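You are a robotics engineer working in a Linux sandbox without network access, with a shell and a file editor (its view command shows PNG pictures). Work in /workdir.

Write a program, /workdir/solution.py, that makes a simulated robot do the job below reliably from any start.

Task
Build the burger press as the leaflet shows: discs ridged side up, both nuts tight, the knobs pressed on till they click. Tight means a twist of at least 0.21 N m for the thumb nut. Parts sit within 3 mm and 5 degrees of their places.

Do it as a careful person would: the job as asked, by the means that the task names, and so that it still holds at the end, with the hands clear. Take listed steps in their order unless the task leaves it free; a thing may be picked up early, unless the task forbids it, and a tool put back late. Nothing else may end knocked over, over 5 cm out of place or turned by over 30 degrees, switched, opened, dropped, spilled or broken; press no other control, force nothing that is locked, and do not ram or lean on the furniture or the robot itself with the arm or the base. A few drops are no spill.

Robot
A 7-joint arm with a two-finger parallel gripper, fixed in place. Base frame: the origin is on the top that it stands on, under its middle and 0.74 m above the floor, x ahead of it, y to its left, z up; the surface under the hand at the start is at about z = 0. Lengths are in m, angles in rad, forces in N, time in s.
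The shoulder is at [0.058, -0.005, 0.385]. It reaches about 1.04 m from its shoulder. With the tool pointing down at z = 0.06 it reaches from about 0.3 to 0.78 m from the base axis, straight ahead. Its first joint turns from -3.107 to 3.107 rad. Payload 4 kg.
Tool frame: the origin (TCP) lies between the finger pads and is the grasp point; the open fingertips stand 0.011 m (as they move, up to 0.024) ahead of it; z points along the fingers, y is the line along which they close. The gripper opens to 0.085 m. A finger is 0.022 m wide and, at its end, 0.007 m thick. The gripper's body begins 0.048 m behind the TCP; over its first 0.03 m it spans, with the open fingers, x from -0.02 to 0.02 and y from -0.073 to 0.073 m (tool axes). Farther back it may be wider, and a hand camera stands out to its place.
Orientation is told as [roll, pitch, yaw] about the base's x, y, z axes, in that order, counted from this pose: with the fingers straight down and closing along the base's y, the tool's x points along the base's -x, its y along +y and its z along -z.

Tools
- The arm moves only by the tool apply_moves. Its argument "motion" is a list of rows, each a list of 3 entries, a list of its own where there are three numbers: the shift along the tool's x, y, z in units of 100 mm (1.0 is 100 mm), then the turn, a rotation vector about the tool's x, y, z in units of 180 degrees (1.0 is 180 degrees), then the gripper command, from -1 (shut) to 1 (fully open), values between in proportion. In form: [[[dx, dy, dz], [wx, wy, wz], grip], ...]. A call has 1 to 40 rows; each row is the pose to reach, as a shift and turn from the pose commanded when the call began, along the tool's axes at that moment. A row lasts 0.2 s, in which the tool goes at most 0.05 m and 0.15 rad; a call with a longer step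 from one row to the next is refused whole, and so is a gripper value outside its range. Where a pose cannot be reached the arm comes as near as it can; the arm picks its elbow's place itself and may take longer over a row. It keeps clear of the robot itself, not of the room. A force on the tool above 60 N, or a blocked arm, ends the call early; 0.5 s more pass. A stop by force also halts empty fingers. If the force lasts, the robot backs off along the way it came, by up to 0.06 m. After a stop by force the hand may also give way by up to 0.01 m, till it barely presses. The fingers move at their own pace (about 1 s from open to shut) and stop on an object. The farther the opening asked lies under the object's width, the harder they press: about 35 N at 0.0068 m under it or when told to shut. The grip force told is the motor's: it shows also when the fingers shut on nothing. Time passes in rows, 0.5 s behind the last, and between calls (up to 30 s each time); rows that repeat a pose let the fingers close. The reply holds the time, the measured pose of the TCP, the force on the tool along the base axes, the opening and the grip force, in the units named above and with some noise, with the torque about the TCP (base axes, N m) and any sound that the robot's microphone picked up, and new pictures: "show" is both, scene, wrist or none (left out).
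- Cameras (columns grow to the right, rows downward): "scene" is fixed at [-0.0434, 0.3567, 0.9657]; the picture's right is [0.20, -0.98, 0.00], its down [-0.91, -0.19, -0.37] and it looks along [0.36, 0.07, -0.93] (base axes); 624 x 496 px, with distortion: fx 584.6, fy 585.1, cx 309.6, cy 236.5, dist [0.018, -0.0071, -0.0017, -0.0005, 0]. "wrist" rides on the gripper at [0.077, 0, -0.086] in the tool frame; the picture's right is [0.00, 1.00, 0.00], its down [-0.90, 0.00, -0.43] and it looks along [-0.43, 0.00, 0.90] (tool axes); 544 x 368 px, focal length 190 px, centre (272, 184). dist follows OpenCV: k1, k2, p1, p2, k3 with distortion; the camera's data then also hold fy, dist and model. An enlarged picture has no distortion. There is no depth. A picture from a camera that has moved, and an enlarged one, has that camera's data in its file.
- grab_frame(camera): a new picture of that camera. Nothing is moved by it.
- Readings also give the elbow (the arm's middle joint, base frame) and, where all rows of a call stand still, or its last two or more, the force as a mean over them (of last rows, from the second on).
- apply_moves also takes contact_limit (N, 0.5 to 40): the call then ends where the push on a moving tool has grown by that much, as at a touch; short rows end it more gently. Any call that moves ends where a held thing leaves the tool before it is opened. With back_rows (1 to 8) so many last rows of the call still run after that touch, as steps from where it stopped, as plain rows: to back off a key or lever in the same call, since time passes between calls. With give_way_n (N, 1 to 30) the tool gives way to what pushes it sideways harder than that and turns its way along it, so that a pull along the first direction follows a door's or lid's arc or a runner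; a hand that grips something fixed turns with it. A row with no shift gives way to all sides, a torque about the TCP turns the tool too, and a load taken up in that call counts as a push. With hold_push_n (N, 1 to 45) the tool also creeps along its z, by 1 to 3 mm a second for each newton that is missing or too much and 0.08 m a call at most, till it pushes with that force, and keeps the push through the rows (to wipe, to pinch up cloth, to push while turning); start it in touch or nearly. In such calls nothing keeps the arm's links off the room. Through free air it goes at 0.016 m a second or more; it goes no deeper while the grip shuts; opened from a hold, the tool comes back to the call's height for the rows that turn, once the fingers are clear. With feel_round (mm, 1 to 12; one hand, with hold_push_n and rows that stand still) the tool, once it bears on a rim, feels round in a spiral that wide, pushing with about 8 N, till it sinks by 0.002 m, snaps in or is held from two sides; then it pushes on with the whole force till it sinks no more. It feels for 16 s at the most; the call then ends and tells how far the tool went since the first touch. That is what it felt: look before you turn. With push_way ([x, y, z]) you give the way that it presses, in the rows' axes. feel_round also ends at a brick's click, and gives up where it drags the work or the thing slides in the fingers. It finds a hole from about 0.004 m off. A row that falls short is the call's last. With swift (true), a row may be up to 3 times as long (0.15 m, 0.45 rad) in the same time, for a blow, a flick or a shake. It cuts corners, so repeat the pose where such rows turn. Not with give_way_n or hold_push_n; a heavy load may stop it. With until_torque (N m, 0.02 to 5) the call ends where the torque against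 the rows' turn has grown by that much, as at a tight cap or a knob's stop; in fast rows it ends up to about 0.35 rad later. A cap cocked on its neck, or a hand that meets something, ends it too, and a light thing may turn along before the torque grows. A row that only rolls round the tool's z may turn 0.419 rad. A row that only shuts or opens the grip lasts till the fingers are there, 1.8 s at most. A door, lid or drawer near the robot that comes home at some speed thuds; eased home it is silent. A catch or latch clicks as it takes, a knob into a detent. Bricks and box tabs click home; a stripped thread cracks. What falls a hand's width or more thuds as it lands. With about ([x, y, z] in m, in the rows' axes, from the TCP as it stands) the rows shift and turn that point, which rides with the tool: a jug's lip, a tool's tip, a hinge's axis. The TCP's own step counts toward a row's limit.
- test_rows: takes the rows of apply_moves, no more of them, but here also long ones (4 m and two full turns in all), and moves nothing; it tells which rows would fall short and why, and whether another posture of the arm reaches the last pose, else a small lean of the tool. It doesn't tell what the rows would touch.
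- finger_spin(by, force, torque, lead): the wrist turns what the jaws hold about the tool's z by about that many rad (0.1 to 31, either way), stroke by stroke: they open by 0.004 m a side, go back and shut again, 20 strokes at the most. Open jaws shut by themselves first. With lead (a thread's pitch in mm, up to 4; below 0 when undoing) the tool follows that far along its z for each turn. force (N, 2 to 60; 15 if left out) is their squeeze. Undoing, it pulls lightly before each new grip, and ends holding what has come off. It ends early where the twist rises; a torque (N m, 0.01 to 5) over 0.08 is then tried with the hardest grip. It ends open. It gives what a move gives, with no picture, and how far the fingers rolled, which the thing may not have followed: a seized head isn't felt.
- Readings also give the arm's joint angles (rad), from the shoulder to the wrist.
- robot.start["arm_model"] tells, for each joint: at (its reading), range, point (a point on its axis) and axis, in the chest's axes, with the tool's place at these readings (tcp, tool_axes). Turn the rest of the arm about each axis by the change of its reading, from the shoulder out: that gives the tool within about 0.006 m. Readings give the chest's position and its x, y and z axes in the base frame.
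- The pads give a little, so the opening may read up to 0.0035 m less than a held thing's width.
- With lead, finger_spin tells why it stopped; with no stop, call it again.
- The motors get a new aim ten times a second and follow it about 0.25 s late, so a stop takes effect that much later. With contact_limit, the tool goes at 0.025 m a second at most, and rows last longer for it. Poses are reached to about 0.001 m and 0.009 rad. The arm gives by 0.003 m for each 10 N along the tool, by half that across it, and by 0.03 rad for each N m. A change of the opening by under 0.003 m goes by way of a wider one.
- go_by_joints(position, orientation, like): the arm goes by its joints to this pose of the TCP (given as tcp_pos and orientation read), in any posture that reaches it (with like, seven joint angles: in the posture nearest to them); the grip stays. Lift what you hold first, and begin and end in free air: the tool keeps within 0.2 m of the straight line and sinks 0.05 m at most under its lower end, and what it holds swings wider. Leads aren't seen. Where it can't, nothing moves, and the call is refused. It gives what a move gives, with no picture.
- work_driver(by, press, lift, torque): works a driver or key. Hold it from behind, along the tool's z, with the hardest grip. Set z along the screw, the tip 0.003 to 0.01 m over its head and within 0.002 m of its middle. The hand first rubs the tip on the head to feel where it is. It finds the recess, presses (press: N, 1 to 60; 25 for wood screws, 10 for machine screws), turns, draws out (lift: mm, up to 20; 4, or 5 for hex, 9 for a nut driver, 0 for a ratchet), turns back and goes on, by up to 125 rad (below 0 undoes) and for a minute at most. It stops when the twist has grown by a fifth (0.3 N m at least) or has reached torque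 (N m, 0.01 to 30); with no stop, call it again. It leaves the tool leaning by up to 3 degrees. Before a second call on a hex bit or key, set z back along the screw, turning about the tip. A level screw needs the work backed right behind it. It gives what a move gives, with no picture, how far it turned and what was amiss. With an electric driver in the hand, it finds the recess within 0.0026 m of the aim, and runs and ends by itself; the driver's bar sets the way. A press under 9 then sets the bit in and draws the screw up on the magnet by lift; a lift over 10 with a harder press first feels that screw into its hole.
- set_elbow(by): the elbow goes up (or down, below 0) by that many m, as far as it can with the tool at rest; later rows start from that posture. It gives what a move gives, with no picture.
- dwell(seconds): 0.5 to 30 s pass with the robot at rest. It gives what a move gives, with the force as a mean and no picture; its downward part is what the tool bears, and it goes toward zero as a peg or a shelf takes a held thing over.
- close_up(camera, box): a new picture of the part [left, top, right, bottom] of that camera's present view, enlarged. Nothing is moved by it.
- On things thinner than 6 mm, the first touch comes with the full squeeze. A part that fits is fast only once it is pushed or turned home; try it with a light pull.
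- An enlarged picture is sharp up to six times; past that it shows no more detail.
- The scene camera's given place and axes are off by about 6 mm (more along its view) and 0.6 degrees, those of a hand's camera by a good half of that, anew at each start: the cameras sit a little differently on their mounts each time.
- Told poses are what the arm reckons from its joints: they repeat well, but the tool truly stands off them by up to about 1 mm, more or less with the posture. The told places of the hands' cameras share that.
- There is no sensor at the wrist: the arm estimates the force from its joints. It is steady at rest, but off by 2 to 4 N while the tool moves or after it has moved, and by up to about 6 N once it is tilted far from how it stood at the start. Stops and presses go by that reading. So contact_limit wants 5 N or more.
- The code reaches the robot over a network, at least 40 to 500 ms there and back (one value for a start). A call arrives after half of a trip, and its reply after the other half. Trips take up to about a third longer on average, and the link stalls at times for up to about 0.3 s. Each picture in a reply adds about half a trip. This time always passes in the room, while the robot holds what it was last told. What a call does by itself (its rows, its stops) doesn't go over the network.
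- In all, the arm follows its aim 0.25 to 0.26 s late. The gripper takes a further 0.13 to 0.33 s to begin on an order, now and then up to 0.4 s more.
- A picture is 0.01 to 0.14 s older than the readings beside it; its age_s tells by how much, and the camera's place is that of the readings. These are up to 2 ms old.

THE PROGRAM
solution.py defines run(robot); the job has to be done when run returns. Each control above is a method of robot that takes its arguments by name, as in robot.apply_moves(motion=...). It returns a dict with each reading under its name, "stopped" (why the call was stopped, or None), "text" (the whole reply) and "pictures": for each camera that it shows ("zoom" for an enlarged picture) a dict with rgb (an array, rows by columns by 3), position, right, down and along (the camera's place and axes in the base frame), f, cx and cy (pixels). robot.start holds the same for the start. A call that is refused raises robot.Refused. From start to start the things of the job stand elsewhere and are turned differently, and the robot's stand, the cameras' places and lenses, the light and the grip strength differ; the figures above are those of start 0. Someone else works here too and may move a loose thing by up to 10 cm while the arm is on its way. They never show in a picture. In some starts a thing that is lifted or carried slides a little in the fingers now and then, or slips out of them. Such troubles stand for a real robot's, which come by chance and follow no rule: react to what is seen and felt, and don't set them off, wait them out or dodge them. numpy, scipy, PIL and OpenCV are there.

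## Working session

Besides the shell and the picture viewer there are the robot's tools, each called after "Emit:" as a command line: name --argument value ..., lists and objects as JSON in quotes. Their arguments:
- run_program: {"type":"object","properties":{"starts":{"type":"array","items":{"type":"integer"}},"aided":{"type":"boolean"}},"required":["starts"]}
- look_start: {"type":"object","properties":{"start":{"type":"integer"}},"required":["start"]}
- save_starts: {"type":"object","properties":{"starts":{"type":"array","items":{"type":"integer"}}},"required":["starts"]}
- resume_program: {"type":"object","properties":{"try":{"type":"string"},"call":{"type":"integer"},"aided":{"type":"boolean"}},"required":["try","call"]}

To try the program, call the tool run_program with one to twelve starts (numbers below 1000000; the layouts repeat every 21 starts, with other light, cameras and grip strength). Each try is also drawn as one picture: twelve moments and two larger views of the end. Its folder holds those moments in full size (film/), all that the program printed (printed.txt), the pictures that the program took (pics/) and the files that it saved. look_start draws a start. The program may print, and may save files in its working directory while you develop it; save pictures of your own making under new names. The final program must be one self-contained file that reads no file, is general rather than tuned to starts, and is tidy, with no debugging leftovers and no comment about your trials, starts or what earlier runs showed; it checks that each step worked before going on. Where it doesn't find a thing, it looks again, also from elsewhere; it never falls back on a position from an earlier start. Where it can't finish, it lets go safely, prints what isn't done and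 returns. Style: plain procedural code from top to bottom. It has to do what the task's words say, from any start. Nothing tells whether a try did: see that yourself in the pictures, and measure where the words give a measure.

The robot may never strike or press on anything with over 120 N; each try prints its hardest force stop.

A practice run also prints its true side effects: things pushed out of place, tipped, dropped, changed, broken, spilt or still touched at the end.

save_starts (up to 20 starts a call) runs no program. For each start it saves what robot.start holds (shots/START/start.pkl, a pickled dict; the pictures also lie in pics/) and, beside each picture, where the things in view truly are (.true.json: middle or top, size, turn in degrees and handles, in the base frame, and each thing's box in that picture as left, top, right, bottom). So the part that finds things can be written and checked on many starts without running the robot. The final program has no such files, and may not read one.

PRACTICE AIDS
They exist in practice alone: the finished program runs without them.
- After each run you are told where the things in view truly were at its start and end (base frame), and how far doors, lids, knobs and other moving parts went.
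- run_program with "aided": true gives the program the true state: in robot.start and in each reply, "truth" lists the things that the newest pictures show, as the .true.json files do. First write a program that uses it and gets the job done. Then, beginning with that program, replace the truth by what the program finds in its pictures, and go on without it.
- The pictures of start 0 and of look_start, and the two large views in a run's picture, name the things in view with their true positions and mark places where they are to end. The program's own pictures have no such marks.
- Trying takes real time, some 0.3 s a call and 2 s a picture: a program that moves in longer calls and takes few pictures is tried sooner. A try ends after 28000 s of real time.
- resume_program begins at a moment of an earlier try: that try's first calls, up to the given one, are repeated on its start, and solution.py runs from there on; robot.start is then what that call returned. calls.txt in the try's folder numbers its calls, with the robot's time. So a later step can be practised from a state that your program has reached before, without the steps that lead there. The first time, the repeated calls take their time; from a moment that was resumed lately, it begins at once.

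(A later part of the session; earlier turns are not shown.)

```bash
cd /workdir && cat src/p5_look.py
```

```text
# ---------------------------------------------------------------------------
# Looking round
# ---------------------------------------------------------------------------
def loose(kinds):
    """The known parts of those kinds that are not yet built in."""
    return [thing for thing in state["things"] if thing["kind"] in kinds and "step" not in thing]


def forget(thing):
    state["things"] = [other for other in state["things"] if other is not thing]


def middle_of(thing):
    return part_middle(thing["kind"], thing["pose"])


def add_things(found):
    """Notes the parts found, as far as some of their kind are unaccounted for."""
    for thing in found:
        known = sum(other["kind"] == thing["kind"] for other in state["things"])
        if known < COUNTS[thing["kind"]] and not any(overlap(thing, other) for other in state["things"]):
            doubts = [spot for kind, spot in state["mistaken"] if kind == thing["kind"]]
            if thing["score"] > SURE or all(norm(spot - middle_of(thing)) > 0.02 for spot in doubts):
                state["things"].append(thing)


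def fit_camera(views):
    """Finds how the camera sits on the hand, and where the base is, from the base's posts and bosses.

    Returns the typical miss in pixels."""
    base = state["base"]
    for reach in (0.012, 0.002):
        seen = []
        for view in views:
            rough = fit("base", base["pose"], [view], freedom(reach / 3, reach / 3), reach)
            for name, x in BASE_PINS:
                pin = fit(name, rough @ pose_of(x * EX), [view], freedom([0.0007, 0.0007, 0], 0), 0.002)
                top = EZ * part_height(name)
                if in_sight(view, place(pin, top), 12) and edge_scores(name, pin, [view])[0] > 0.35:
                    seen.append((view, x * EX + top, project(view, place(pin, top))))
        if len(seen) < 10:
            return np.inf
        start = base["pose"]

        def misses(x):
            state["camera_fix"] = pose_of(x[:3], turn(x[3:6]))
            base["pose"] = start @ pose_of([x[6], x[7], 0], turn(EZ * x[8]))
            pixels = [project(view, place(base["pose"], point)) - pixel for view, point, pixel in seen]
            return np.concatenate(pixels + [30 * x[:6]])

        left = misses(least_squares(misses, np.zeros(9), loss="soft_l1", f_scale=0.4, x_scale=MM).x)
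    return np.median(np.abs(left))


def calibrate(overviews):
    """Looks at the base with the hand turned every way, and fits the camera to those views."""
    base, views, earlier = state["base"], [], []
    for twist in (-2.3, -1.2, 0, 1.2, 2.3):
        if go_to_see(place(base["pose"], 0.05 * EZ), 0.25, earlier[-2:], [base], (twist - 0.2, twist + 0.2)):
            for side in (-1, 1):
                views.append(snap(place(base["pose"], [(side * MOULD_X, 0, 0.02), (side * POST_X, 0, 0.1)]), 0.025))
            earlier.append(views[-1])
    return len(earlier) > 2 and fit_camera(overviews + views) < 1


def work_bearing(scene):
    """The bearing of the spot that the scene camera looks at."""
    eye, along = np.array(scene["position"]), np.array(scene["along"])
    return bearing_of(eye - along * eye[2] / along[2])


def survey(out, height):
    """Maps the table, calibrates the camera on the base and notes the parts; tells whether that worked."""
    ahead = state["ahead"]
    side = 1 if bearing_and_twist(state["tool"])[0] > ahead else -1
    area = state["area"] = (SHOULDER + 0.3 * heading(ahead), 0.9)
    state.update(things=[], boards=[], room=[], camera_fix=np.eye(4))
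    follow([raised_to(state["tool"], 0.4)])
    plan = [(0.75, 0.3), (0.25, 0.1), (-0.25, 0.1), (-0.75, 0.3)]
    views = [view for view in (overview(ahead + side * off, lean, out, height) for off, lean in plan) if view]
    if len(views) < 2:
        return False
    learn_light(views)
    pose = find_box(views, area, "base") if map_room(views, area) else None
    if pose is None:
        return False
    state["base"] = {"kind": "base", "pose": pose}
    state["things"] = [state["base"]]
    unknown_parts = (pose_of([0, 0, 0]), np.array([3, 3, 0.1]))
    state["boards"] = [unknown_parts]
    calibrated = calibrate(views)
    state["boards"] = []
    if not calibrated or not map_room(views, area):
        return False
    for kind in ("dark board", "pale board"):
        pose = find_box(views, area, kind)
        if pose is not None:
            state["boards"] += [(middle, half + [2 * MM, 2 * MM, 0]) for middle, half in solids_of(kind, pose)]
    add_things(find_parts(views, area, COUNTS))
    return True


def search(kind):
    """Looks over the table from one place after another till a loose part of that kind shows."""
    plan = [(0, 0.1, 0.35, 0.5), (-0.5, 0.2, 0.4, 0.45), (-1.0, -0.2, 0.3, 0.35), (-1.6, -0.3, 0.25, 0.25),
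            (-0.5, -0.4, 0.25, 0.25), (0.5, -0.3, 0.3, 0.3), (0.9, 0.2, 0.4, 0.45), (0.4, 0.4, 0.55, 0.45),
            (-0.7, 0.5, 0.6, 0.4)]
    views, found = [], []
    for off, lean, out, height in plan:
        view = overview(state["ahead"] + off, lean, out, height)
        if view:
            views = views[-1:] + [view]
            found += find_parts(views, state["area"], [kind], True)
            add_things(thing for thing in found if thing["score"] > LIKELY)
        if loose([kind]):
            return True
    add_things(sorted(found, key=lambda thing: -thing["score"]))
    return bool(loose([kind]))


def snap_part(kind, pose, margin):
    return snap(place(pose, part_points(kind)), margin)


def is_another(thing, pose):
    """Whether some other known part takes up the room that the thing would need at this pose."""
    others = [other for other in state["things"] if other is not thing and other is not state["base"]]
    return any(overlap({"kind": thing["kind"], "pose": pose}, other) for other in others)


def spot_again(thing, view):
    """The pose at which a wide view shows a part that has left its place, or None."""
    for found in find_parts([view], (middle_of(thing), 0.24), [thing["kind"]], True):
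        if not is_another(thing, found["pose"]):
            return found["pose"]
    return None


def nudged(kind, pose, view):
    """The pose, shifted by no more than the arm's own error to where the view shows the part."""
    seen = fit(kind, pose, [view], freedom([MM, MM, 0], 0), 0.003)
    return seen if norm(seen[:3, 3] - pose[:3, 3]) < 0.0025 else pose


def inspect(thing):
    """Measures a loose part from two sides; tells whether it was found."""
    kind, taken, good = thing["kind"], [], []
    for _ in range(6):
        if not go_to_see(middle_of(thing), 0.28 if kind in ("bridge", "punch") else 0.23, taken[-3:], [thing]):
            unwind()
            continue
        view = snap_part(kind, thing["pose"], 0.025)
        taken.append(view)
        pose = settle(kind, thing["pose"], good + [view])[1]
        if likeness(kind, nudged(kind, pose, view), [view]) < LIKELY or is_another(thing, pose):
            moved = spot_again(thing, snap_part(kind, thing["pose"], 0.13))
            if moved is None:
                continue
            good, view = [], snap_part(kind, moved, 0.025)
            pose = settle(kind, moved, [view])[1]
        good = [other for other in good + [view] if likeness(kind, nudged(kind, pose, other), [other]) > LIKELY]
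        if good:
            thing["pose"] = pose
        if len(good) > 1:
            return True
    return False
```

```bash
cd /workdir && cat src/p6_hand.py
```

```text
# ---------------------------------------------------------------------------
# Picking up and putting down
# ---------------------------------------------------------------------------
# In mm: the width, the heights between which the fingers may bear, the height
# of the spot to grip, and how far behind the fingertips that spot best lies.
GRIPS = {"disc": (53, 0, 10, 6, 3.5), "ring": (59, 0, 36, 24, 12), "punch": (12, 15, 86, 68, 18),
         "sleeve": (22, 0, 48, 34, 13), "bridge": (34, 0, 12, 7, 4.5), "nut": (29, 5, 18, 12, 7),
         "knob": (34, 15, 25, 20, 11)}
GRIPS = {name: np.array(sizes) * MM for name, sizes in GRIPS.items()}
STRAIGHT = 0.12


def bearing_length(kind, held):
    """Over what length the pads bear on a part that has this pose in the hand."""
    width, low, high = GRIPS[kind][:3]
    heights = np.linspace(low, high, 21)
    lengths = []
    for along in np.linspace(-0.1, 0.1, 51) if kind == "bridge" else [0]:
        x, _, z = place(held, np.outer(heights, EZ) + along * EX).T
        depth = fingertip(width) - z
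        lengths.append(((np.abs(x) < 0.0095) & (depth > 0.0005) & (depth < 0.035)).mean() * (high - low))
    return max(lengths)


def resting_hand(kind, held, tilt):
    """The tool's pose that lays a held part on the origin, its axis tilted so far from upright."""
    axis = hand_axes(0) @ held[:3, 2]
    tool = pose_of([0, 0, 0], swing(axis, -leaning(np.arctan2(-axis[1], -axis[0]), tilt)) @ hand_axes(0))
    middle, points = part_middle(kind, tool @ held), place(tool @ held, part_points(kind))
    return shifted(tool, -np.array([middle[0], middle[1], points[:, 2].min()]))


def can_rest(kind, held, tilt):
    balls = hand_balls(GRIPS[kind][0])
    heights = place(resting_hand(kind, held, tilt), balls[:, :3])[:, 2]
    return np.all(heights - 1.15 * balls[:, 3] > 0.0018)


def ready_to_fit(kind, held):
    """Whether a part with this pose in the hand can go to its place without being put down first."""
    off = abs(place(held, EZ * GRIPS[kind][3])[0])
    upright = EZ @ hand_axes(0, leaning(0, state["lean"]))
    return (angle_between(held[:3, 2], upright) < STRAIGHT and off < (0.017 if kind == "bridge" else 0.0075)
            and bearing_length(kind, held) > 0.003)


def ways_to_hold(kind):
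    """Poses of a part in the hand from which it can be fitted or set down, each with a cost."""
    width, _, _, spot, best_depth = GRIPS[kind]
    ways = []
    for pitch in np.radians(np.r_[-150:151:10]):
        axes = (hand_axes(0) @ turn(EY * pitch)).T
        for aside in np.array([0, -8, 8, -15, 15, -35, 35] if kind == "bridge" else [0, -4, 4, -8, 8]) * MM:
            for short in np.array([0, 1.5, 3, 5, 7, 10, 13]) * MM:
                held = pose_of([aside, 0, fingertip(width) - best_depth + short], axes) @ pose_of(-EZ * spot)
                length = bearing_length(kind, held)
                if length < 0.004:
                    continue
                steps = (0 if ready_to_fit(kind, held) else 1 if can_rest(kind, held, 0)
                         else 2 if kind != "bridge" and can_rest(kind, held, np.pi / 2) else None)
                if steps is not None:
                    ways.append((5 * steps + abs(pitch) + 60 * abs(aside) + 120 * short + 0.012 / length, held))
    return ways


def plan_grasps(thing):
    """Tool poses and openings that take the part with room all round, the best first."""
    kind, pose = thing["kind"], thing["pose"]
    width, frames = GRIPS[kind][0], [(0, pose)]
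    if kind in ("ring", "sleeve") and pose[2, 2] < 0.5:
        frames.append((0, pose @ pose_of(EZ * part_height(kind), turn(EX * np.pi))))
    if kind == "bridge":
        roll, middle = np.arctan2(pose[2, 1], pose[2, 2]), EZ * part_height(kind) / 2
        frames += [(3 * abs(k * roll), pose @ pose_of(middle, turn(-EX * k * roll)) @ pose_of(-middle)) for k in (0.5, 1)]
    rolls = np.linspace(0, 2 * np.pi, 2 if kind == "bridge" else 24, endpoint=False)
    if kind != "bridge":
        frames = [(0, frame @ pose_of([0, 0, 0], turn(EZ * np.arctan2(frame[2, 1], frame[2, 0])))) for _, frame in frames]
    frames = [(cost, frame @ pose_of([0, 0, 0], turn(EZ * roll))) for cost, frame in frames for roll in rolls]
    (frame_costs, frames), (way_costs, ways) = (map(np.array, zip(*pairs)) for pairs in (frames, ways_to_hold(kind)))
    tools = (frames[:, None] @ np.linalg.inv(ways)).reshape(-1, 4, 4)
    costs = (frame_costs[:, None] + way_costs).ravel()
    good = (tools[:, 2, 2] < -0.4) & in_reach(tools)
    tools, costs = tools[good], costs[good]
    twist = np.abs(bearing_and_twist(tools)[1])
    costs += 0.2 * twist + 3 * np.maximum(twist - 2.2, 0) + 2 * np.abs(tools[:, 2, 1]) + 2 * (1 + tools[:, 2, 2])
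    costs += 0.7 * ~in_reach(tools, -0.012)
    for failed in thing.get("failed", []):
        costs += 4 * (np.abs(tools[:, :3, 1] @ failed[:3, 1]) > 0.9) * (tools[:, :3, 2] @ failed[:3, 2] > 0.97)
    good = lowest(tools, hand_balls(width)) > 0.0017
    order = np.argsort(costs[good])[:900]
    tools, costs, plans = tools[good][order], costs[good][order], []
    for gap, gap_cost in ((0.007, 0), (0.003, 0.8)):
        balls = hand_balls(width + 2 * gap)
        room = np.min([clearance(tools @ pose_of(-EZ * back), balls, obstacles([thing])) for back in (0, 0.03)], axis=0)
        floor = lowest(tools, balls * [1, 1, 1, 1.15])
        total = costs + gap_cost + 250 * np.maximum(0.012 - room, 0)
        plans += [(total[i], tools[i], width + 2 * gap) for i in np.flatnonzero((room > 0.0015) & (floor > 0.0017))]
    chosen = []
    for _, tool, opening in sorted(plans, key=lambda plan: plan[0]):
        if len(chosen) < 12 and all(np.abs(tool - other)[:3, :3].max() > 0.15 for other, _ in chosen):
            chosen.append((tool, opening))
    return chosen


def still_held():
    """Whether the part is still in the fingers; a lost one is noted as lying under the hand."""
    thing = state["held"]
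    if thing is not None and state["opening"] < GRIPS[thing["kind"]][0] - 0.005:
        note(state["robot"].dwell(seconds=1))
    if thing is not None and state["opening"] < 0.004:
        state["held"] = None
        spot = (state["tool"] @ thing["pose"])[:3, 3] * [1, 1, 0]
        state["things"].insert(0, {"kind": thing["kind"], "pose": pose_of(spot)})
        set_opening(FULL_OPEN)
    return state["held"] is not None


def look_in_hand():
    """Measures how the held part sits in the fingers; tells whether it was seen there."""
    if not still_held():
        return False
    kind, held = state["held"]["kind"], state["held"]["pose"]
    points = place(held, part_points(kind))
    view = snap(place(state["tool"], points[points[:, 0] > -0.03]), 0.012)
    tool, grip = state["tool"], place(held, EZ * GRIPS[kind][3]) * [kind != "bridge", 1, 1]
    results = []
    for pitch, play in ((0, 1), (0, 4), (-0.2, 4), (0.2, 4), (-0.45, 4), (0.45, 4)):
        start = tool @ pose_of(grip, turn(EY * pitch)) @ shifted(held, -grip)
        basis = freedom(np.array([play, 0.4, play]) * MM, [0.005, 0.025 * play, 0.005], tool[:3, :3])
        pose = fit(kind, start, [view], basis, 0.0025 * play)
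        results.append((np.nan_to_num(edge_scores(kind, pose, [view])[0]) - 0.01 * play, pose))
    score, pose = max(results, key=lambda result: result[0])
    if score > 0.36:
        state["held"]["pose"] = np.linalg.inv(tool) @ pose
    return score > 0.36


def lift_clear():
    """Lifts the held part off the table or off the press; lets go of one that sticks."""
    points = place(state["tool"] @ state["held"]["pose"], part_points(state["held"]["kind"]))
    if over_base(points.mean(0)):
        if not shift_by(EZ * max(0.14 - points[:, 2].min(), 0.01), 0.005, contact_limit=12) and still_held():
            let_go()
    else:
        lifted = shifted(state["tool"], EZ * 0.014)
        follow([lifted, lifted @ pose_of(-EZ * 0.03)], stride=0.015)
    return still_held()


def pick_up(thing):
    """Takes a measured part and lifts it clear; tells whether it is in the hand."""
    kind, width = thing["kind"], GRIPS[thing["kind"]][0]
    for grasp, opening in plan_grasps(thing):
        engaged = fingertip(opening) - local(grasp, place(thing["pose"], part_points(kind)))[:, 2].min()
        entry = grasp @ pose_of(-EZ * min(engaged + 0.008, 0.06))
        if abs(state["opening"] - opening) > 0.003:
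            set_opening(opening)
        if travel(entry @ pose_of(-EZ * 0.025), then=[entry, grasp]):
            break
    else:
        thing["blocked"] = thing.get("blocked", 0) + 1
        return False
    view = snap_part(kind, thing["pose"], 0.012)
    if not edge_scores(kind, nudged(kind, thing["pose"], view), [view])[0] > 0.38:
        return False
    thing.setdefault("failed", []).append(grasp)
    if not follow([entry]):
        return False
    follow([grasp], contact_limit=9)
    if norm(state["tool"][:3, 3] - grasp[:3, 3]) < 0.0035:
        set_opening(0)
        if -0.004 < state["opening"] - width < 0.003:
            forget(thing)
            state["held"] = {"kind": kind, "pose": np.linalg.inv(state["tool"]) @ thing["pose"]}
            return lift_clear()
        set_opening(opening)
    follow([entry @ pose_of(-EZ * 0.025)], stride=0.02)
    return False


def let_go(gap=0.005, back=0.05):
    """Opens the fingers a little and draws them off the part; returns the part."""
    thing = {"kind": state["held"]["kind"], "pose": state["tool"] @ state["held"]["pose"]}
    if state["grip"] == -1:
        set_opening(max(state["opening"], GRIPS[thing["kind"]][0]) + 2 * gap)
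    state["held"] = None
    state["things"].insert(0, thing)
    follow([state["tool"] @ pose_of(-EZ * (back + 0.025 * (thing["kind"] == "punch")))], stride=0.025)
    return thing


def free_spots(kind, held, tilt):
    """Tool poses that lay the held part on bare table within easy reach, the best first."""
    spots = np.array([SHOULDER * [1, 1, 0] + out * heading(state["ahead"] + off)
                      for out in np.arange(0.32, 0.67, 0.03) for off in np.arange(-1.5, 1.5, 0.06)])
    solids = obstacles() + state["boards"]
    spots = spots[on_table(spots, 0.07) & (distance_to(solids, spots) > 0.035)]
    rest = resting_hand(kind, held, tilt)
    tools = np.array([pose_of(spot, axes) @ rest for axes in turn(np.outer(np.arange(12) * np.pi / 6, EZ))
                      for spot in spots]).reshape(-1, 4, 4)
    tools = tools[in_reach(tools, -0.015) & (np.abs(bearing_and_twist(tools)[1]) < 2.2)]
    outline = spread(tools, place(held, part_points(kind)[::3]))
    room = np.minimum(distance_to(solids, outline), local(state["front"], outline)[..., 1] - 0.04).min(1)
    costs = 40 * np.maximum(0.075 - room, 0) + 2 * norm(tools[:, :3, 3] - state["tool"][:3, 3])
    costs += 0.15 * np.abs(tools - state["tool"])[:, :3, :3].sum((1, 2))
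    tools = tools[room > 0.015][np.argsort(costs[room > 0.015])][:300]
    balls = hand_balls(GRIPS[kind][0] + 0.014)
    return tools[(clearance(tools, balls, obstacles()) > 0.015) & (clearance(tools, balls, state["boards"]) > 0.004)]


def put_down():
    """Sets the held part on a free spot, as upright as the hand allows; tells whether the hand is empty."""
    for _ in range(3):
        if not still_held():
            return True
        kind, held = state["held"]["kind"], state["held"]["pose"]
        tilts = [0, 0.1, 0.2, 0.35, np.pi / 2, 1.2, np.pi, angle_between(held[:3, 2], -EZ)]
        tilt = next((tilt for tilt in tilts if can_rest(kind, held, tilt)), tilts[-1])
        for tool in free_spots(kind, held, tilt)[:60:4]:
            if travel(shifted(tool, EZ * 0.04), then=[tool]) or not still_held():
                break
        else:
            continue
        look_in_hand()
        if state["held"] and np.abs(place(state["held"]["pose"] - held, part_points(kind))).max() < 0.0025:
            if follow([shifted(tool, EZ * 0.005)], stride=0.005, contact_limit=10):
                follow([shifted(tool, -EZ * 0.0012)], stride=0.002, contact_limit=7)
            if still_held():
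                let_go(0.006)
    return state["held"] is None


def take(thing):
    """Measures a part and picks it up; one that isn't where it was thought to be is forgotten."""
    if inspect(thing):
        return pick_up(thing)
    state["mistaken"].append((thing["kind"], middle_of(thing)))
    forget(thing)
    return False


def make_room(thing):
    """Moves away the nearest loose part that crowds this one."""
    points = place(thing["pose"], part_points(thing["kind"]))
    gaps = [(distance_to(solids_of(other["kind"], other["pose"]), points).min(), other)
            for other in loose(COUNTS) if other is not thing]
    for gap, other in sorted(gaps, key=lambda pair: pair[0])[:3]:
        if gap < 0.12 and take(other):
            look_in_hand()
            put_down()
            return


def fetch(kind):
    """Gets a part of that kind into the hand, held so that it can be fitted; tells whether that worked."""
    for _ in range(14):
        if not put_down() or not (loose([kind]) or search(kind)):
            return False
        thing = min(loose([kind]), key=lambda part: 3 * part.get("blocked", 0) + len(part.get("failed", [])) // 2)
        if thing.get("blocked"):
            make_room(thing)
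        if put_down() and take(thing) and look_in_hand() and ready_to_fit(kind, state["held"]["pose"]):
            return True
    return False
```

```bash
cd /workdir && cat src/p7_build.py; cat mk.sh; cat x/dbg.py x/drop.py x/none.py
```

```text
# ---------------------------------------------------------------------------
# Building
# ---------------------------------------------------------------------------
# For each kind, in mm above the table: where its underside sits, and the top
# of what it has to pass over; then the shape that shows where it goes, and
# the height of that shape's origin.
SEATS = {"disc": (20, 25, "boss", 0), "ring": (20, 32, "disc", 20), "punch": (32, 56, "ring", 20),
         "sleeve": (20, 102, "post", 0), "bridge": (68, 132, "post", 0), "nut": (80, 102, "post", 0),
         "knob": (120, 132, "rod", 32)}
STEPS = [(kind, side * x) for kind, x in (("disc", MOULD_X), ("ring", MOULD_X), ("punch", MOULD_X), ("sleeve", POST_X))
         for side in (-1, 1)]
STEPS += [("bridge", 0.0), ("nut", -POST_X), ("nut", POST_X), ("knob", -MOULD_X), ("knob", MOULD_X)]
# How far above its seat a part meets its thread or its catch
FIRST_TOUCH = {"nut": 7.5 * MM, "knob": 10 * MM}
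THREAD_PITCH = 1.25 * MM
TIGHT, AMPLE = 0.21, 0.35


def seat_of(kind, x):
    return state["base"]["pose"] @ pose_of([x, 0, SEATS[kind][0] * MM])


def tool_for(seat, yaw):
    """The tool's pose that puts the held part on the seat, the camera on the side of yaw in the seat's axes."""
    back = np.linalg.inv(state["held"]["pose"])
    spin = yaw - np.arctan2(back[1, 0], back[0, 0])
    if state["held"]["kind"] == "bridge":
        spin = np.pi * np.round(spin / np.pi)
    return seat @ pose_of([0, 0, 0], turn(EZ * spin)) @ back


def go_over(kind, seat):
    """Carries the held part to where the camera sees its seat past it; returns the yaw to fit it at, or None."""
    yaws = np.linspace(0, 2 * np.pi, 2 if kind == "bridge" else 24, endpoint=False)
    tools = np.array([tool_for(seat, yaw) for yaw in yaws])
    balls = hand_balls(GRIPS[kind][0] + 0.01)
    room = clearance(tools, balls, obstacles())
    twists = bearing_and_twist(tools)[1]
    costs = 0.3 * np.abs(twists) + np.abs(np.sin(yaws))
    costs += 150 * np.maximum(0.015 - clearance(tools, balls[balls[:, 3] > 0], obstacles()), 0)
    rise = max(SEATS[kind][1] + 25, 115) * MM - seat[2, 3]
    for i in [i for i in np.argsort(costs) if room[i] > 0 and in_reach(tools[i], 0.015)][:8]:
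        above = shifted(tools[i], EZ * rise)
        aside = turn(EZ * np.sign(twists[i]) * 1.2 * (kind == "bridge"))
        lookout = above @ pose_of([0, 0, 0], aside) @ pose_of(-EX * 0.04)
        if not in_reach(lookout, 0.01):
            lean = leaning(bearing_of(lookout[:3, 3]), least_lean(lookout[:3, 3], 0.03))
            lookout[:3, :3] = swing(lookout[:3, 2], lean) @ lookout[:3, :3]
        if travel(lookout, then=sweep(lookout, above) + [tools[i]]):
            return yaws[i]
        if not still_held():
            break
    return None


def sight_seat(kind, x):
    """The seat as the camera now sees it, or None if it isn't where it was."""
    _, _, guide, height = SEATS[kind]
    base, spots = state["base"]["pose"], []
    for along in (-POST_X, POST_X) if kind == "bridge" else (x,):
        expected = base @ pose_of([along, 0, height * MM])
        view = snap_part(guide, expected, 0.012)
        pose = fit(guide, expected, [view], freedom([0.0015, 0.0015, 0], 0), 0.005)
        if not edge_scores(guide, pose, [view])[0] > 0.38:
            return None
        spots.append(pose[:3, 3] * [1, 1, 0])
    way = spots[1] - spots[0] if kind == "bridge" else base[:3, 0]
    return pose_of(np.mean(spots, axis=0) + EZ * SEATS[kind][0] * MM, turn(EZ * np.arctan2(way[1], way[0])))


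def height_over(seat):
    """How far the held part is above its seat."""
    return (state["tool"] @ state["held"]["pose"])[2, 3] - seat[2, 3]


def line_up(kind, x):
    """Holds the part just over what it has to pass; returns its seat and the yaw, or None."""
    yaw = go_over(kind, seat_of(kind, x))
    if yaw is None or not look_in_hand():
        return None
    seat = sight_seat(kind, x)
    if seat is None:
        state["base"]["doubtful"] = True
        return None
    entry = shifted(seat, EZ * (SEATS[kind][1] - SEATS[kind][0] + 5) * MM)
    way = sweep(state["tool"], tool_for(shifted(seat, EZ * height_over(seat)), yaw))
    for _ in range(4):
        if not ready_to_fit(kind, state["held"]["pose"]):
            return None
        if not follow(way + [tool_for(entry, yaw)], stride=0.025) or not look_in_hand():
            return None
        way = []
        points = place(state["held"]["pose"], part_points(kind))
        if norm(place(state["tool"] - tool_for(entry, yaw), points)[:, :2]).max() < 0.0005:
            break
    return seat, yaw


def work_in(seat, yaw):
    """Lowers the held part as far as it slides, and feels for the way in where it catches."""
    rest = FIRST_TOUCH.get(state["held"]["kind"], 0)
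    for feel in (None, 2.5, 4):
        if feel:
            note(state["robot"].apply_moves(motion=rows_to([state["tool"]] * 3), hold_push_n=8, feel_round=feel))
            shift_by(EZ * (rest - 0.0015 - height_over(seat)), 0.004, contact_limit=12)
        else:
            follow([tool_for(shifted(seat, EZ * (rest - 0.0015)), yaw)], 0.004, contact_limit=12)
        if not still_held():
            return False
        if height_over(seat) < rest + 0.002:
            return True
    return False


def round_nut(seat, height, yaw):
    """Centres the open fingers on a nut that stands so high above its seat."""
    width, knurl = GRIPS["nut"][:2]
    tips = seat[:3, 3] + EZ * (height + knurl)
    way = leaning(bearing_of(tips), least_lean(tips + EZ * fingertip(width), 0.02))
    goal = pose_of(tips + (EZ + way) * 0.0065 - way * fingertip(width), hand_axes(yaw, way))
    follow(sweep(state["tool"], goal))
    state["held"]["pose"] = np.linalg.inv(state["tool"]) @ shifted(seat, EZ * height)


def spin_down(seat):
    """Spins the nut down its thread; tells whether it is seen to be down."""
    height, thread = height_over(seat), FIRST_TOUCH["nut"] + 0.4 * MM
    set_opening(GRIPS["nut"][0] + 0.01)
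    for _ in range(8):
        round_nut(seat, height, np.arctan2(state["tool"][1, 0], state["tool"][0, 0]))
        angle = float(min(2 * np.pi * (max(height, thread) + 0.3 * MM) / THREAD_PITCH, 15))
        reply = note(state["robot"].finger_spin(by=angle, torque=AMPLE, lead=THREAD_PITCH / MM))
        sunk = reply.get("fingers rolled", 0) * THREAD_PITCH / (2 * np.pi)
        expected = shifted(seat, EZ * max(height - sunk, 0))
        seen = fit("nut", expected, [snap_part("nut", expected, 0.012)], freedom([0.0002, 0.0002, 0.002], 0), 0.004)
        height, thread = max(seen[2, 3] - seat[2, 3], 0), thread - sunk
        if height < 1.2 * MM and (thread < 0 or "rose to the torque" in str(reply["stopped"])):
            return True
        height = max(height, thread - 0.4 * MM)
    return height < 2.5 * MM


def draw_up(seat):
    """Turns the nut on with the hardest grip till the twist is ample or the fingers slide; returns the twist."""
    round_nut(seat, 0, bearing_of(seat[:3, 3]) + 0.4)
    rest = state["robot"].dwell(seconds=1)["wrist_torque"][2]
    set_opening(0)
    readings, twist = [0, 0], 0
    while twist < AMPLE and len(readings) < 16:
        reply = note(state["robot"].apply_moves(motion=[[[0, 0, 0], [0, 0, 0.06 / np.pi], -1]]))
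        readings.append(reply["wrist_torque"][2] - rest)
        twist = max(twist, np.mean(readings[-3:]))
    set_opening(GRIPS["nut"][0] + 0.01)
    return twist


def screw_on(seat):
    """Spins the nut down and tightens it; tells whether it is down."""
    if not spin_down(seat):
        return False
    if not any(draw_up(seat) > TIGHT for _ in range(6)):
        state["doubts"].append("a nut is down, but not felt to be tight")
    return True


def press_on(seat, yaw):
    """Presses the knob down, harder each time, till it clicks; tells whether it did."""
    for beyond in (0.002, 0.005, 0.008, 0.012):
        follow([tool_for(shifted(seat, -EZ * beyond), yaw)], 0.003, contact_limit=35)
        if "snap" in state["heard"] or "click" in state["heard"]:
            return follow([tool_for(seat, yaw)])
        if not look_in_hand():
            break
    return False


def sits_on(thing, seat):
    """Whether a picture, from here or from elsewhere, shows the part on that seat."""
    kind, views = thing["kind"], []
    for again in range(3):
        if again:
            go_to_see(part_middle(kind, seat), 0.25, views, [thing])
        views.append(snap_part(kind, seat, 0.012))
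        if edge_scores(kind, nudged(kind, seat, views[-1]), views[-1:])[0] > 0.38:
            return True
    return False


def fit_part(kind, x):
    """Takes the held part to its place, and notes the step as done if it sits there."""
    lined_up = line_up(kind, x)
    if lined_up is None:
        return
    seat, yaw = lined_up
    state["heard"] = ""
    home = work_in(seat, yaw)
    if home and kind == "knob":
        home = press_on(seat, yaw)
    if not home:
        if still_held():
            lift_clear()
        return
    if kind == "nut":
        home = screw_on(seat)
    thing = let_go()
    if home and sits_on(thing, seat):
        thing.update(pose=seat, step=(kind, x))


def find_base_again():
    """Measures the base anew, and takes back the steps whose parts no longer sit on it."""
    base = state["base"]
    middle, views = base["pose"][:3, 3], []
    for _ in range(3):
        if go_to_see(middle, 0.36, views, state["things"]):
            views.append(snap_part("base", base["pose"], 0.11))
    pose = find_box(views, (middle, 0.3), "base") if views else None
    if pose is not None and likeness("base", pose, views) > likeness("base", base["pose"], views):
        if pose[:3, 0] @ base["pose"][:3, 0] < 0:
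            pose = pose @ pose_of([0, 0, 0], turn(EZ * np.pi))
        base["pose"] = pose
    built = {thing["step"]: thing for thing in state["things"] if "step" in thing}
    for step, thing in built.items():
        thing["pose"] = seat_of(*step)
    for (kind, x), thing in built.items():
        covered = any(other in built and other[1] in (x, 0) for other in STEPS[STEPS.index((kind, x)) + 1:])
        if not covered and kind != "bridge" and not sits_on(thing, thing["pose"]):
            del thing["step"]


def steps_left():
    done = [thing.get("step") for thing in state["things"]]
    return [step for step in STEPS if step not in done]


def build():
    """Does the leaflet's steps in their order, each with a few tries."""
    tries = dict.fromkeys(STEPS, 0)
    while steps_left():
        kind, x = steps_left()[0]
        tries[kind, x] += 1
        grip = GRIPS[kind][3] + fingertip(GRIPS[kind][0]) - GRIPS[kind][4]
        state["lean"] = least_lean(place(seat_of(kind, x), EZ * grip), np.radians(10))
        if tries[kind, x] > 8 or not fetch(kind):
            return
        fit_part(kind, x)
        if state["base"].pop("doubtful", False) and put_down():
            find_base_again()


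def finish():
    """Empties the hand, lifts it clear and tells how things stand."""
    if state["held"] is not None and not put_down():
        shift_by(-EZ * state["tool"][2, 3], 0.005, contact_limit=8)
        let_go()
    follow([raised_to(state["tool"], 0.3)])
    left = [kind for kind, _ in steps_left()] + state["doubts"]
    print("Not done: " + ", ".join(left) if left else "The burger press is built.")


def run(robot):
    state.update(robot=robot, ahead=work_bearing(robot.start["pictures"]["scene"]), things=[], mistaken=[],
                 doubts=[], held=None, grip=1.0, heard="")
    note(robot.start)
    try:
        if any(survey(out, height) for out, height in ((0.35, 0.56), (0.3, 0.5), (0.42, 0.5))):
            build()
        else:
            print("The press base or the leaflet was not found.")
    except robot.Refused as refusal:
        print("The robot refused a call:", refusal)
    finish()
#!/bin/bash
# mk.sh driver.py [statefile]
cd /workdir
cat src/p*.py x/dbg.py > solution.py
if [ -n "$2" ]; then python3 - "$2" >> solution.py <<'P'
import sys,base64
print("import base64\nSAVED=pickle.loads(base64.b64decode(%r))"%base64.b64encode(open(sys.argv[1],'rb').read()))
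P
fi
cat $1 >> solution.py
python3 -m py_compile solution.py && echo built

import pickle, time
LOG=open('log.txt','w')
def log(*a):
    with np.printoptions(precision=4,suppress=True,linewidth=250): print(*a,file=LOG,flush=True)
class Spy:
    def __init__(s,r): s.r=r; s.start=r.start; s.Refused=r.Refused; s.n=0; s.truth={}; s.pics=0
    def __getattr__(s,name):
        def call(**kw):
            s.n+=1
            try: r=getattr(s.r,name)(**kw)
            except s.Refused as e: log(f'[{s.n}]',name,'REFUSED',e); raise
            o={k:v for k,v in kw.items() if k!='motion'}
            if 'truth' in r: s.last=r['truth']
            for t in r.get('truth',[]) if r['pictures'] else []: s.truth[(t['name'],tuple(t['centre']))]=t
            if 'tcp_pos' in r:
                extra=[l for l in r['text'].split('\n') if not l.startswith(('time_s','tcp_pos','orient','contact_f','wrist_t','width','grasp_f','joint','elbow','chest','mean force'))]
                log(f'[{s.n}]',name[:6],len(kw.get('motion',[])),o or '',f"t={r['time_s']} p={r['tcp_pos']} o={r['orientation']} F={r['contact_force']} T={r['wrist_torque']} w={r['width']} g={r['grasp_force']} q={np.round(r['joint angles'],1).tolist()}".replace(', ',','),*extra)
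            elif name=='test_rows':
                if 'every' not in r['text']: log(f'[{s.n}] test',r['text'][-200:])
            return r
        return call
VIEWS=[]
_wv=wrist_view
def wrist_view(p):
    v=_wv(p); v['id']=len(VIEWS); VIEWS.append(1)
    cv2.imwrite(f"w{v['id']:03d}.png",v['rgb'][:,:,::-1])
    pickle.dump(dict({k:x for k,x in v.items() if k not in('rgb','levels')},fix=state['camera_fix'],call=state['robot'].n,truth=state['robot'].__dict__.get('last')),open(f"w{v['id']:03d}.pkl",'wb'))
    return v
def brief(r):
    if isinstance(r,np.ndarray) and r.shape==(4,4): return f'<{np.round(r[:3,3]*1e3,1).tolist()} z{np.round(r[:3,2],3).tolist()}>'.replace(', ',',')
    if isinstance(r,dict): return r['kind']+brief(r['pose'])+(f" s{r['score']:.2f}" if 'score' in r else '') if 'kind' in r else f"v{r.get('id')}"
    if isinstance(r,(list,tuple)): return '('+' '.join(brief(x) for x in r[:3])+(f' ..{len(r)}' if len(r)>3 else '')+')'
    if isinstance(r,(float,np.floating)): return f'{r:.4g}'
    if isinstance(r,np.ndarray): return str(np.round(r,4).tolist()) if r.size<7 else f'arr{r.shape}'
    return str(r)
def trace(name,after=None):
    f=globals().get(name)
    if f is None: return
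    def g(*a,**k):
        t0=time.process_time(); r=f(*a,**k)
        log('#',name,*[brief(x) for x in a],'->',brief(r),after() if after else '',f'cpu {time.process_time()-t0:.1f}',f'v{len(VIEWS)-1}'); return r
    globals()[name]=g
_fit=fit; QUIET=[0]
def fit(kind,pose,views,*a,**k):
    r=_fit(kind,pose,views,*a,**k)
    import sys
    who=sys._getframe(1).f_code.co_name
    if who not in('fitted','fit_camera','<listcomp>','find_leaflet','find_box','look_in_hand'): log('   fit',who,kind,brief(views),brief(r),'moved',np.round((r-pose)[:3,3]*1e3,1),edge_scores(kind,r,views))
    elif who=='look_in_hand': QUIET.append(round(float(likeness(kind,r,views)),2))
    return r
for n in 'survey search inspect spot_again plan_grasps pick_up put_down let_go go_over sight_seat line_up map_room find_box sits_on find_base_again screw_on spin_down draw_up press_on fit_part fetch work_in unwind make_room lift_clear'.split(): trace(n)
trace('fit_camera',lambda:(np.round(state['camera_fix'][:3,3]*1e3,1),np.round(turn_vector(state['camera_fix'])*1e3,1),brief(state['base'])))
trace('look_in_hand',lambda:(brief(state['held']),QUIET[-6:]))
trace('add_things',lambda:'\n   '.join(brief(t) for t in state['things']))
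def checkpoint(tag):
    pickle.dump({k:v for k,v in state.items() if k not in('robot','reply')},open(f"state_{state['robot'].n}.pkl",'wb')); log('CHECKPOINT',tag,state['robot'].n)

_fetch=fetch
def fetch(kind):
    checkpoint(kind); return _fetch(kind)
_run=run
def run(robot):
    robot=Spy(robot)
    if 'SAVED' in globals():
        state.update(SAVED,robot=robot,heard='',doubts=[]); note(robot.start); build(); finish()
    else: _run(robot)
RNG=[]; DROPPED=set(); PDROP=.4; PFLIP=.4
_go_over=go_over
def rng():
    if not RNG: RNG.append(np.random.default_rng(int(abs(state['camera_fix'][0,3])*1e8)))
    return RNG[0]
def go_over(kind,seat):
    step=steps_left()[0]
    if step not in DROPPED:
        DROPPED.add(step)
        if rng().random()<(PDROP if kind not in('ring','punch','bridge') else .55):
            tools=[tool_for(seat,y) for y in (0,np.pi)]
            t=min(tools,key=lambda t:abs(bearing_and_twist(t)[1]))
            route=find_route(shifted(t,EZ*(max(SEATS[kind][1]+25,115)*MM-seat[2,3]))@pose_of(-EX*.04))
            if route and arm_can_follow(route):
                rows=rows_to(paced(route,.045)[:40]); k=int(rng().uniform(.15,1)*len(rows)); rows=rows[:k+4]
                for r in rows[k:]: r[2]=float(min(2*(GRIPS[kind][0]+.02)/FULL_OPEN-1,1))
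                note(state['robot'].apply_moves(motion=rows)); state['robot'].dwell(seconds=1); set_opening(0); log('# DROP',kind,state['tool'][:3,3])
                if not still_held(): return None
    return _go_over(kind,seat)
_fetch2=fetch
def fetch(kind):
    global ways_to_hold
    if kind=='disc' and 'flip' not in DROPPED:
        DROPPED.add('flip')
        if rng().random()<PFLIP:
            w=ways_to_hold; ways_to_hold=lambda k:[(c-9*abs(h[0,2]),h) for c,h in w(k) if abs(h[0,2])>.7]
            ok=take(loose(['disc'])[0]) and look_in_hand(); ways_to_hold=w
            if ok:
                h=state['held']['pose']
                for tool in free_spots(kind,h,2.05)[:60:4]:
                    tool=shifted(tool,EZ*max(.003,.006-lowest([tool],hand_balls(.07))[0]))
                    if travel(shifted(tool,EZ*.04),then=[tool]):
                        follow([tool],.01); let_go(.008); log('# DROP flip',state['tool'][:3,3]); DROPPED.add(steps_left()[0]); break
    return _fetch2(kind)
```

```bash
cd /workdir && sed -n 335,400p src/p3_motion.py; sed -n 1,100p src/p4_find.py
```

```text
    size = PICTURE // 3 + 2
    tiles = [close_up(np.array([left, top]), size) for top in (0, size[1] - 3)
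             for left in (0, (PICTURE[0] - size[0]) // 2, PICTURE[0] - size[0])]
    first = tiles[0]
    whole = np.zeros((2 * PICTURE[1] - 16, 3 * PICTURE[0] - 20, 3), np.uint8)
    for tile in tiles:
        k = first["f"] / tile["f"]
        move = np.array([[k, 0, first["cx"] - k * tile["cx"]], [0, k, first["cy"] - k * tile["cy"]]])
        cv2.warpAffine(np.ascontiguousarray(tile["rgb"], dtype=np.uint8), move, whole.shape[1::-1], whole,
                       cv2.INTER_LINEAR, cv2.BORDER_TRANSPARENT)
    return wrist_view(dict(first, rgb=whole))


def go_to_see(point, distance, earlier=(), without=(), twists=(-1.6, -0.8, 0, 0.8, 1.6)):
    """Takes the camera to a clear view of the point, from another side than the earlier views."""
    bearing = bearing_of(point)
    sides = [(-leaning(bearing + a, slant), k * distance, 2 * abs(slant - 0.5) + 2 * (k - 1))
             for a in np.arange(12) * np.pi / 6 for slant in (0.3, 0.5, 0.7, 0.9) for k in (1, 1.3, 1.7)]
    ways, distances, side_costs = (np.array(column) for column in zip(*sides))
    eyes = point + ways * distances[:, None]
    for view in earlier:
        apart = np.arccos(np.clip(ways @ unit(view["told"][:3, 3] - point), -1, 1))
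        side_costs += 8 * np.maximum(0.7 - apart, 0)
    sight_lines = point + ways[:, None] * np.linspace(0.02, distance, 24)[:, None]
    side_costs += 120 * np.maximum(0.02 - distance_to(obstacles(without), sight_lines).min(1), 0)
    poses, costs = [], []
    for lean in (-0.6, -0.3, 0, 0.3, 0.6, 0.9):
        for twist in twists:
            axes = hand_axes(bearing + twist, leaning(bearing, lean))
            seen = -ways @ axes @ MOUNT[:3, :3]
            across, down = (seen[:, :2] / np.maximum(seen[:, 2:], 0.01)).T
            turning = norm(turn_vector(axes @ state["tool"][:3, :3].T))
            for i in np.flatnonzero((np.abs(across) < 0.7) & (down > -0.55) & (down < 0.02)):
                poses.append(pose_of(eyes[i] - axes @ MOUNT[:3, 3], axes))
                costs.append(side_costs[i] + 0.5 * turning + 0.3 * abs(twist) + 0.5 * abs(lean)
                             + 2 * norm(poses[-1][:3, 3] - state["tool"][:3, 3]))
    poses = np.array(poses)[np.argsort(costs)]
    poses = poses[in_reach(poses, -0.01)][:250]
    if len(poses):
        balls = carried_balls()
        poses = poses[(clearance(poses, balls, obstacles()) > 0.025) & (lowest(poses, balls) > 0.065)]
    return any(travel(pose) for pose in poses[:40:4])


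def overview(bearing, lean, out, height):
    """A wide view from high above the table, or None if the arm cannot get there."""
    for way in (bearing, 0.9 * bearing, 0.8 * bearing, 0.7 * bearing):
        position = SHOULDER * [1, 1, 0] + out * heading(way) + height * EZ
        if travel(pose_of(position, hand_axes(bearing, leaning(bearing, lean)))):
            return wide_view()
    return None


# ---------------------------------------------------------------------------
# Finding things. A chart is a picture laid flat on a level plane.
# ---------------------------------------------------------------------------
PITCH = 1.5 * MM
SURE, LIKELY = 0.6, 0.42
WOOD = np.array([0.23, 0.34, 0.0], np.float32)
COLOURS = {"knob": "red", "nut": "brass", "sleeve": "black", "disc": "pale", "bridge": "grey",
           "base": "green", "dark board": "dark", "pale board": "pale"}
# Radius and height of the circle by which a kind is spotted
MARKS = {"disc": (0.026, 0.011), "ring": (0.0287, 0.036), "punch": (0.0265, 0.012), "bridge": (0.006, 0.016)}
# How far from upright a part's axis is when it has fallen over
LYING = {"disc": 1.57, "ring": 1.57, "punch": 1.82, "sleeve": 1.57}


def tints(rgb):
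    """Redness, yellowness and lightness."""
    r, g, b = np.moveaxis(np.log(rgb + np.float32(4)), -1, 0)
    return np.stack([r - g, g - b, g], axis=-1)


def learn_light(views):
    """Takes the camera's colour cast and brightness from the table's wood."""
    seen = np.vstack([tints(view["rgb"][::6, ::6]).reshape(-1, 3) for view in views])
    warm = seen[(seen[:, 0] > 0.13) & (seen[:, 0] < 0.45) & (seen[:, 1] > 0.27) & (seen[:, 1] < 0.6)]
    state["cast"] = np.median(warm if len(warm) > 100 else seen, axis=0) - WOOD


def coloured(rgb, colour):
    red, yellow, light = np.moveaxis(tints(rgb) - state["cast"], -1, 0)
    if colour == "red":
        return (red > 0.45) & (red - yellow > 0.35)
    if colour == "brass":
        glaring = (light > 0.33) & (red < 0.12) & (yellow - red > 0.08)
        return (yellow > 0.62) & (yellow - red > 0.42) | glaring
    if colour == "green":
        return (red < -0.07) & (yellow - red > 0.12)
    if colour == "black":
        return (light + 1.3 * np.maximum(yellow, 0) < -0.35) & (np.abs(red - 0.16) < 0.23) & (yellow < 0.6)
    if colour == "wood":
        return (np.abs(red - 0.26) < 0.13) & (np.abs(yellow - 0.37) < 0.19)
    low, high = {"dark": (-9, -0.35), "pale": (-0.1, 9), "grey": (-0.7, 9)}[colour]
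    return (np.abs(red - 0.04) < 0.13) & (np.abs(yellow) < 0.19) & (light > low) & (light < high)


def chart_points(area, cells, height):
    """Where cells (column, row) of a chart lie; an area is a middle and a half width."""
    middle, half = area
    flat = middle[:2] - half + np.asarray(cells) * PITCH
    return np.concatenate([flat, np.full(flat.shape[:-1] + (1,), height)], axis=-1)


def chart(view, area, height):
    count, camera = int(2 * area[1] / PITCH), camera_of(view)
    lens = np.array([[view["f"], 0, view["centre"][0]], [0, view["f"], view["centre"][1]], EZ])
    plane = np.column_stack([EX * PITCH, EY * PITCH, chart_points(area, [0, 0], height) - camera[:3, 3]])
    return cv2.warpPerspective(cv2.GaussianBlur(view["rgb"], (0, 0), 0.6), lens @ camera[:3, :3].T @ plane,
                               (count, count), flags=cv2.INTER_LINEAR | cv2.WARP_INVERSE_MAP,
                               borderMode=cv2.BORDER_REPLICATE)


def on_table(points, margin):
    return local(state["front"], points)[..., 1] > margin


def unhidden(view, points):
    """Which points are over the table and in sight, and not behind the robot or the furniture."""
    eye = camera_of(view)[:3, 3]
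    good = in_sight(view, points) & on_table(points, 0)
    rays = points[good] + np.linspace(0, 0.55, 14)[:, None, None] * (eye - points[good])
    good[good] = distance_to(robot_solids() + state["room"], rays).min(0) > 0
    return good


def chart_cover(view, area, height):
    """Which cells of a chart show the table."""
    count = int(2 * area[1] / PITCH)
    marks = (np.arange(count // 6) + 0.5) * count / (count // 6)
    good = unhidden(view, chart_points(area, np.dstack(np.meshgrid(marks, marks)), height))
    return cv2.resize(good.astype(np.float32), (count, count)) > 0.5


def colour_chart(views, area, height, colour):
    """For each cell, the share of the views that show that colour there."""
    covers = [chart_cover(view, area, height) for view in views]
    hits = sum(coloured(chart(view, area, height), colour) & cover for view, cover in zip(views, covers))
    return (hits / np.maximum(sum(covers), 1)).astype(np.float32)


def peaks(response, least, most, apart):
    """The cells of the highest local maxima."""
    window = np.ones((2 * int(apart / PITCH) + 1,) * 2, np.uint8)
    rows, columns = np.nonzero((response > least) & (response >= cv2.dilate(response, window)))
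    best = np.argsort(-response[rows, columns])[:most]
    return np.column_stack([columns[best], rows[best]])


def edge_field(rgb):
    """For each cell, the cosine and sine of twice its gradient's angle, fading where there is no edge."""
    image = np.sqrt(rgb + np.float32(16))
    gx, gy = cv2.Sobel(image, -1, 1, 0), cv2.Sobel(image, -1, 0, 1)
```

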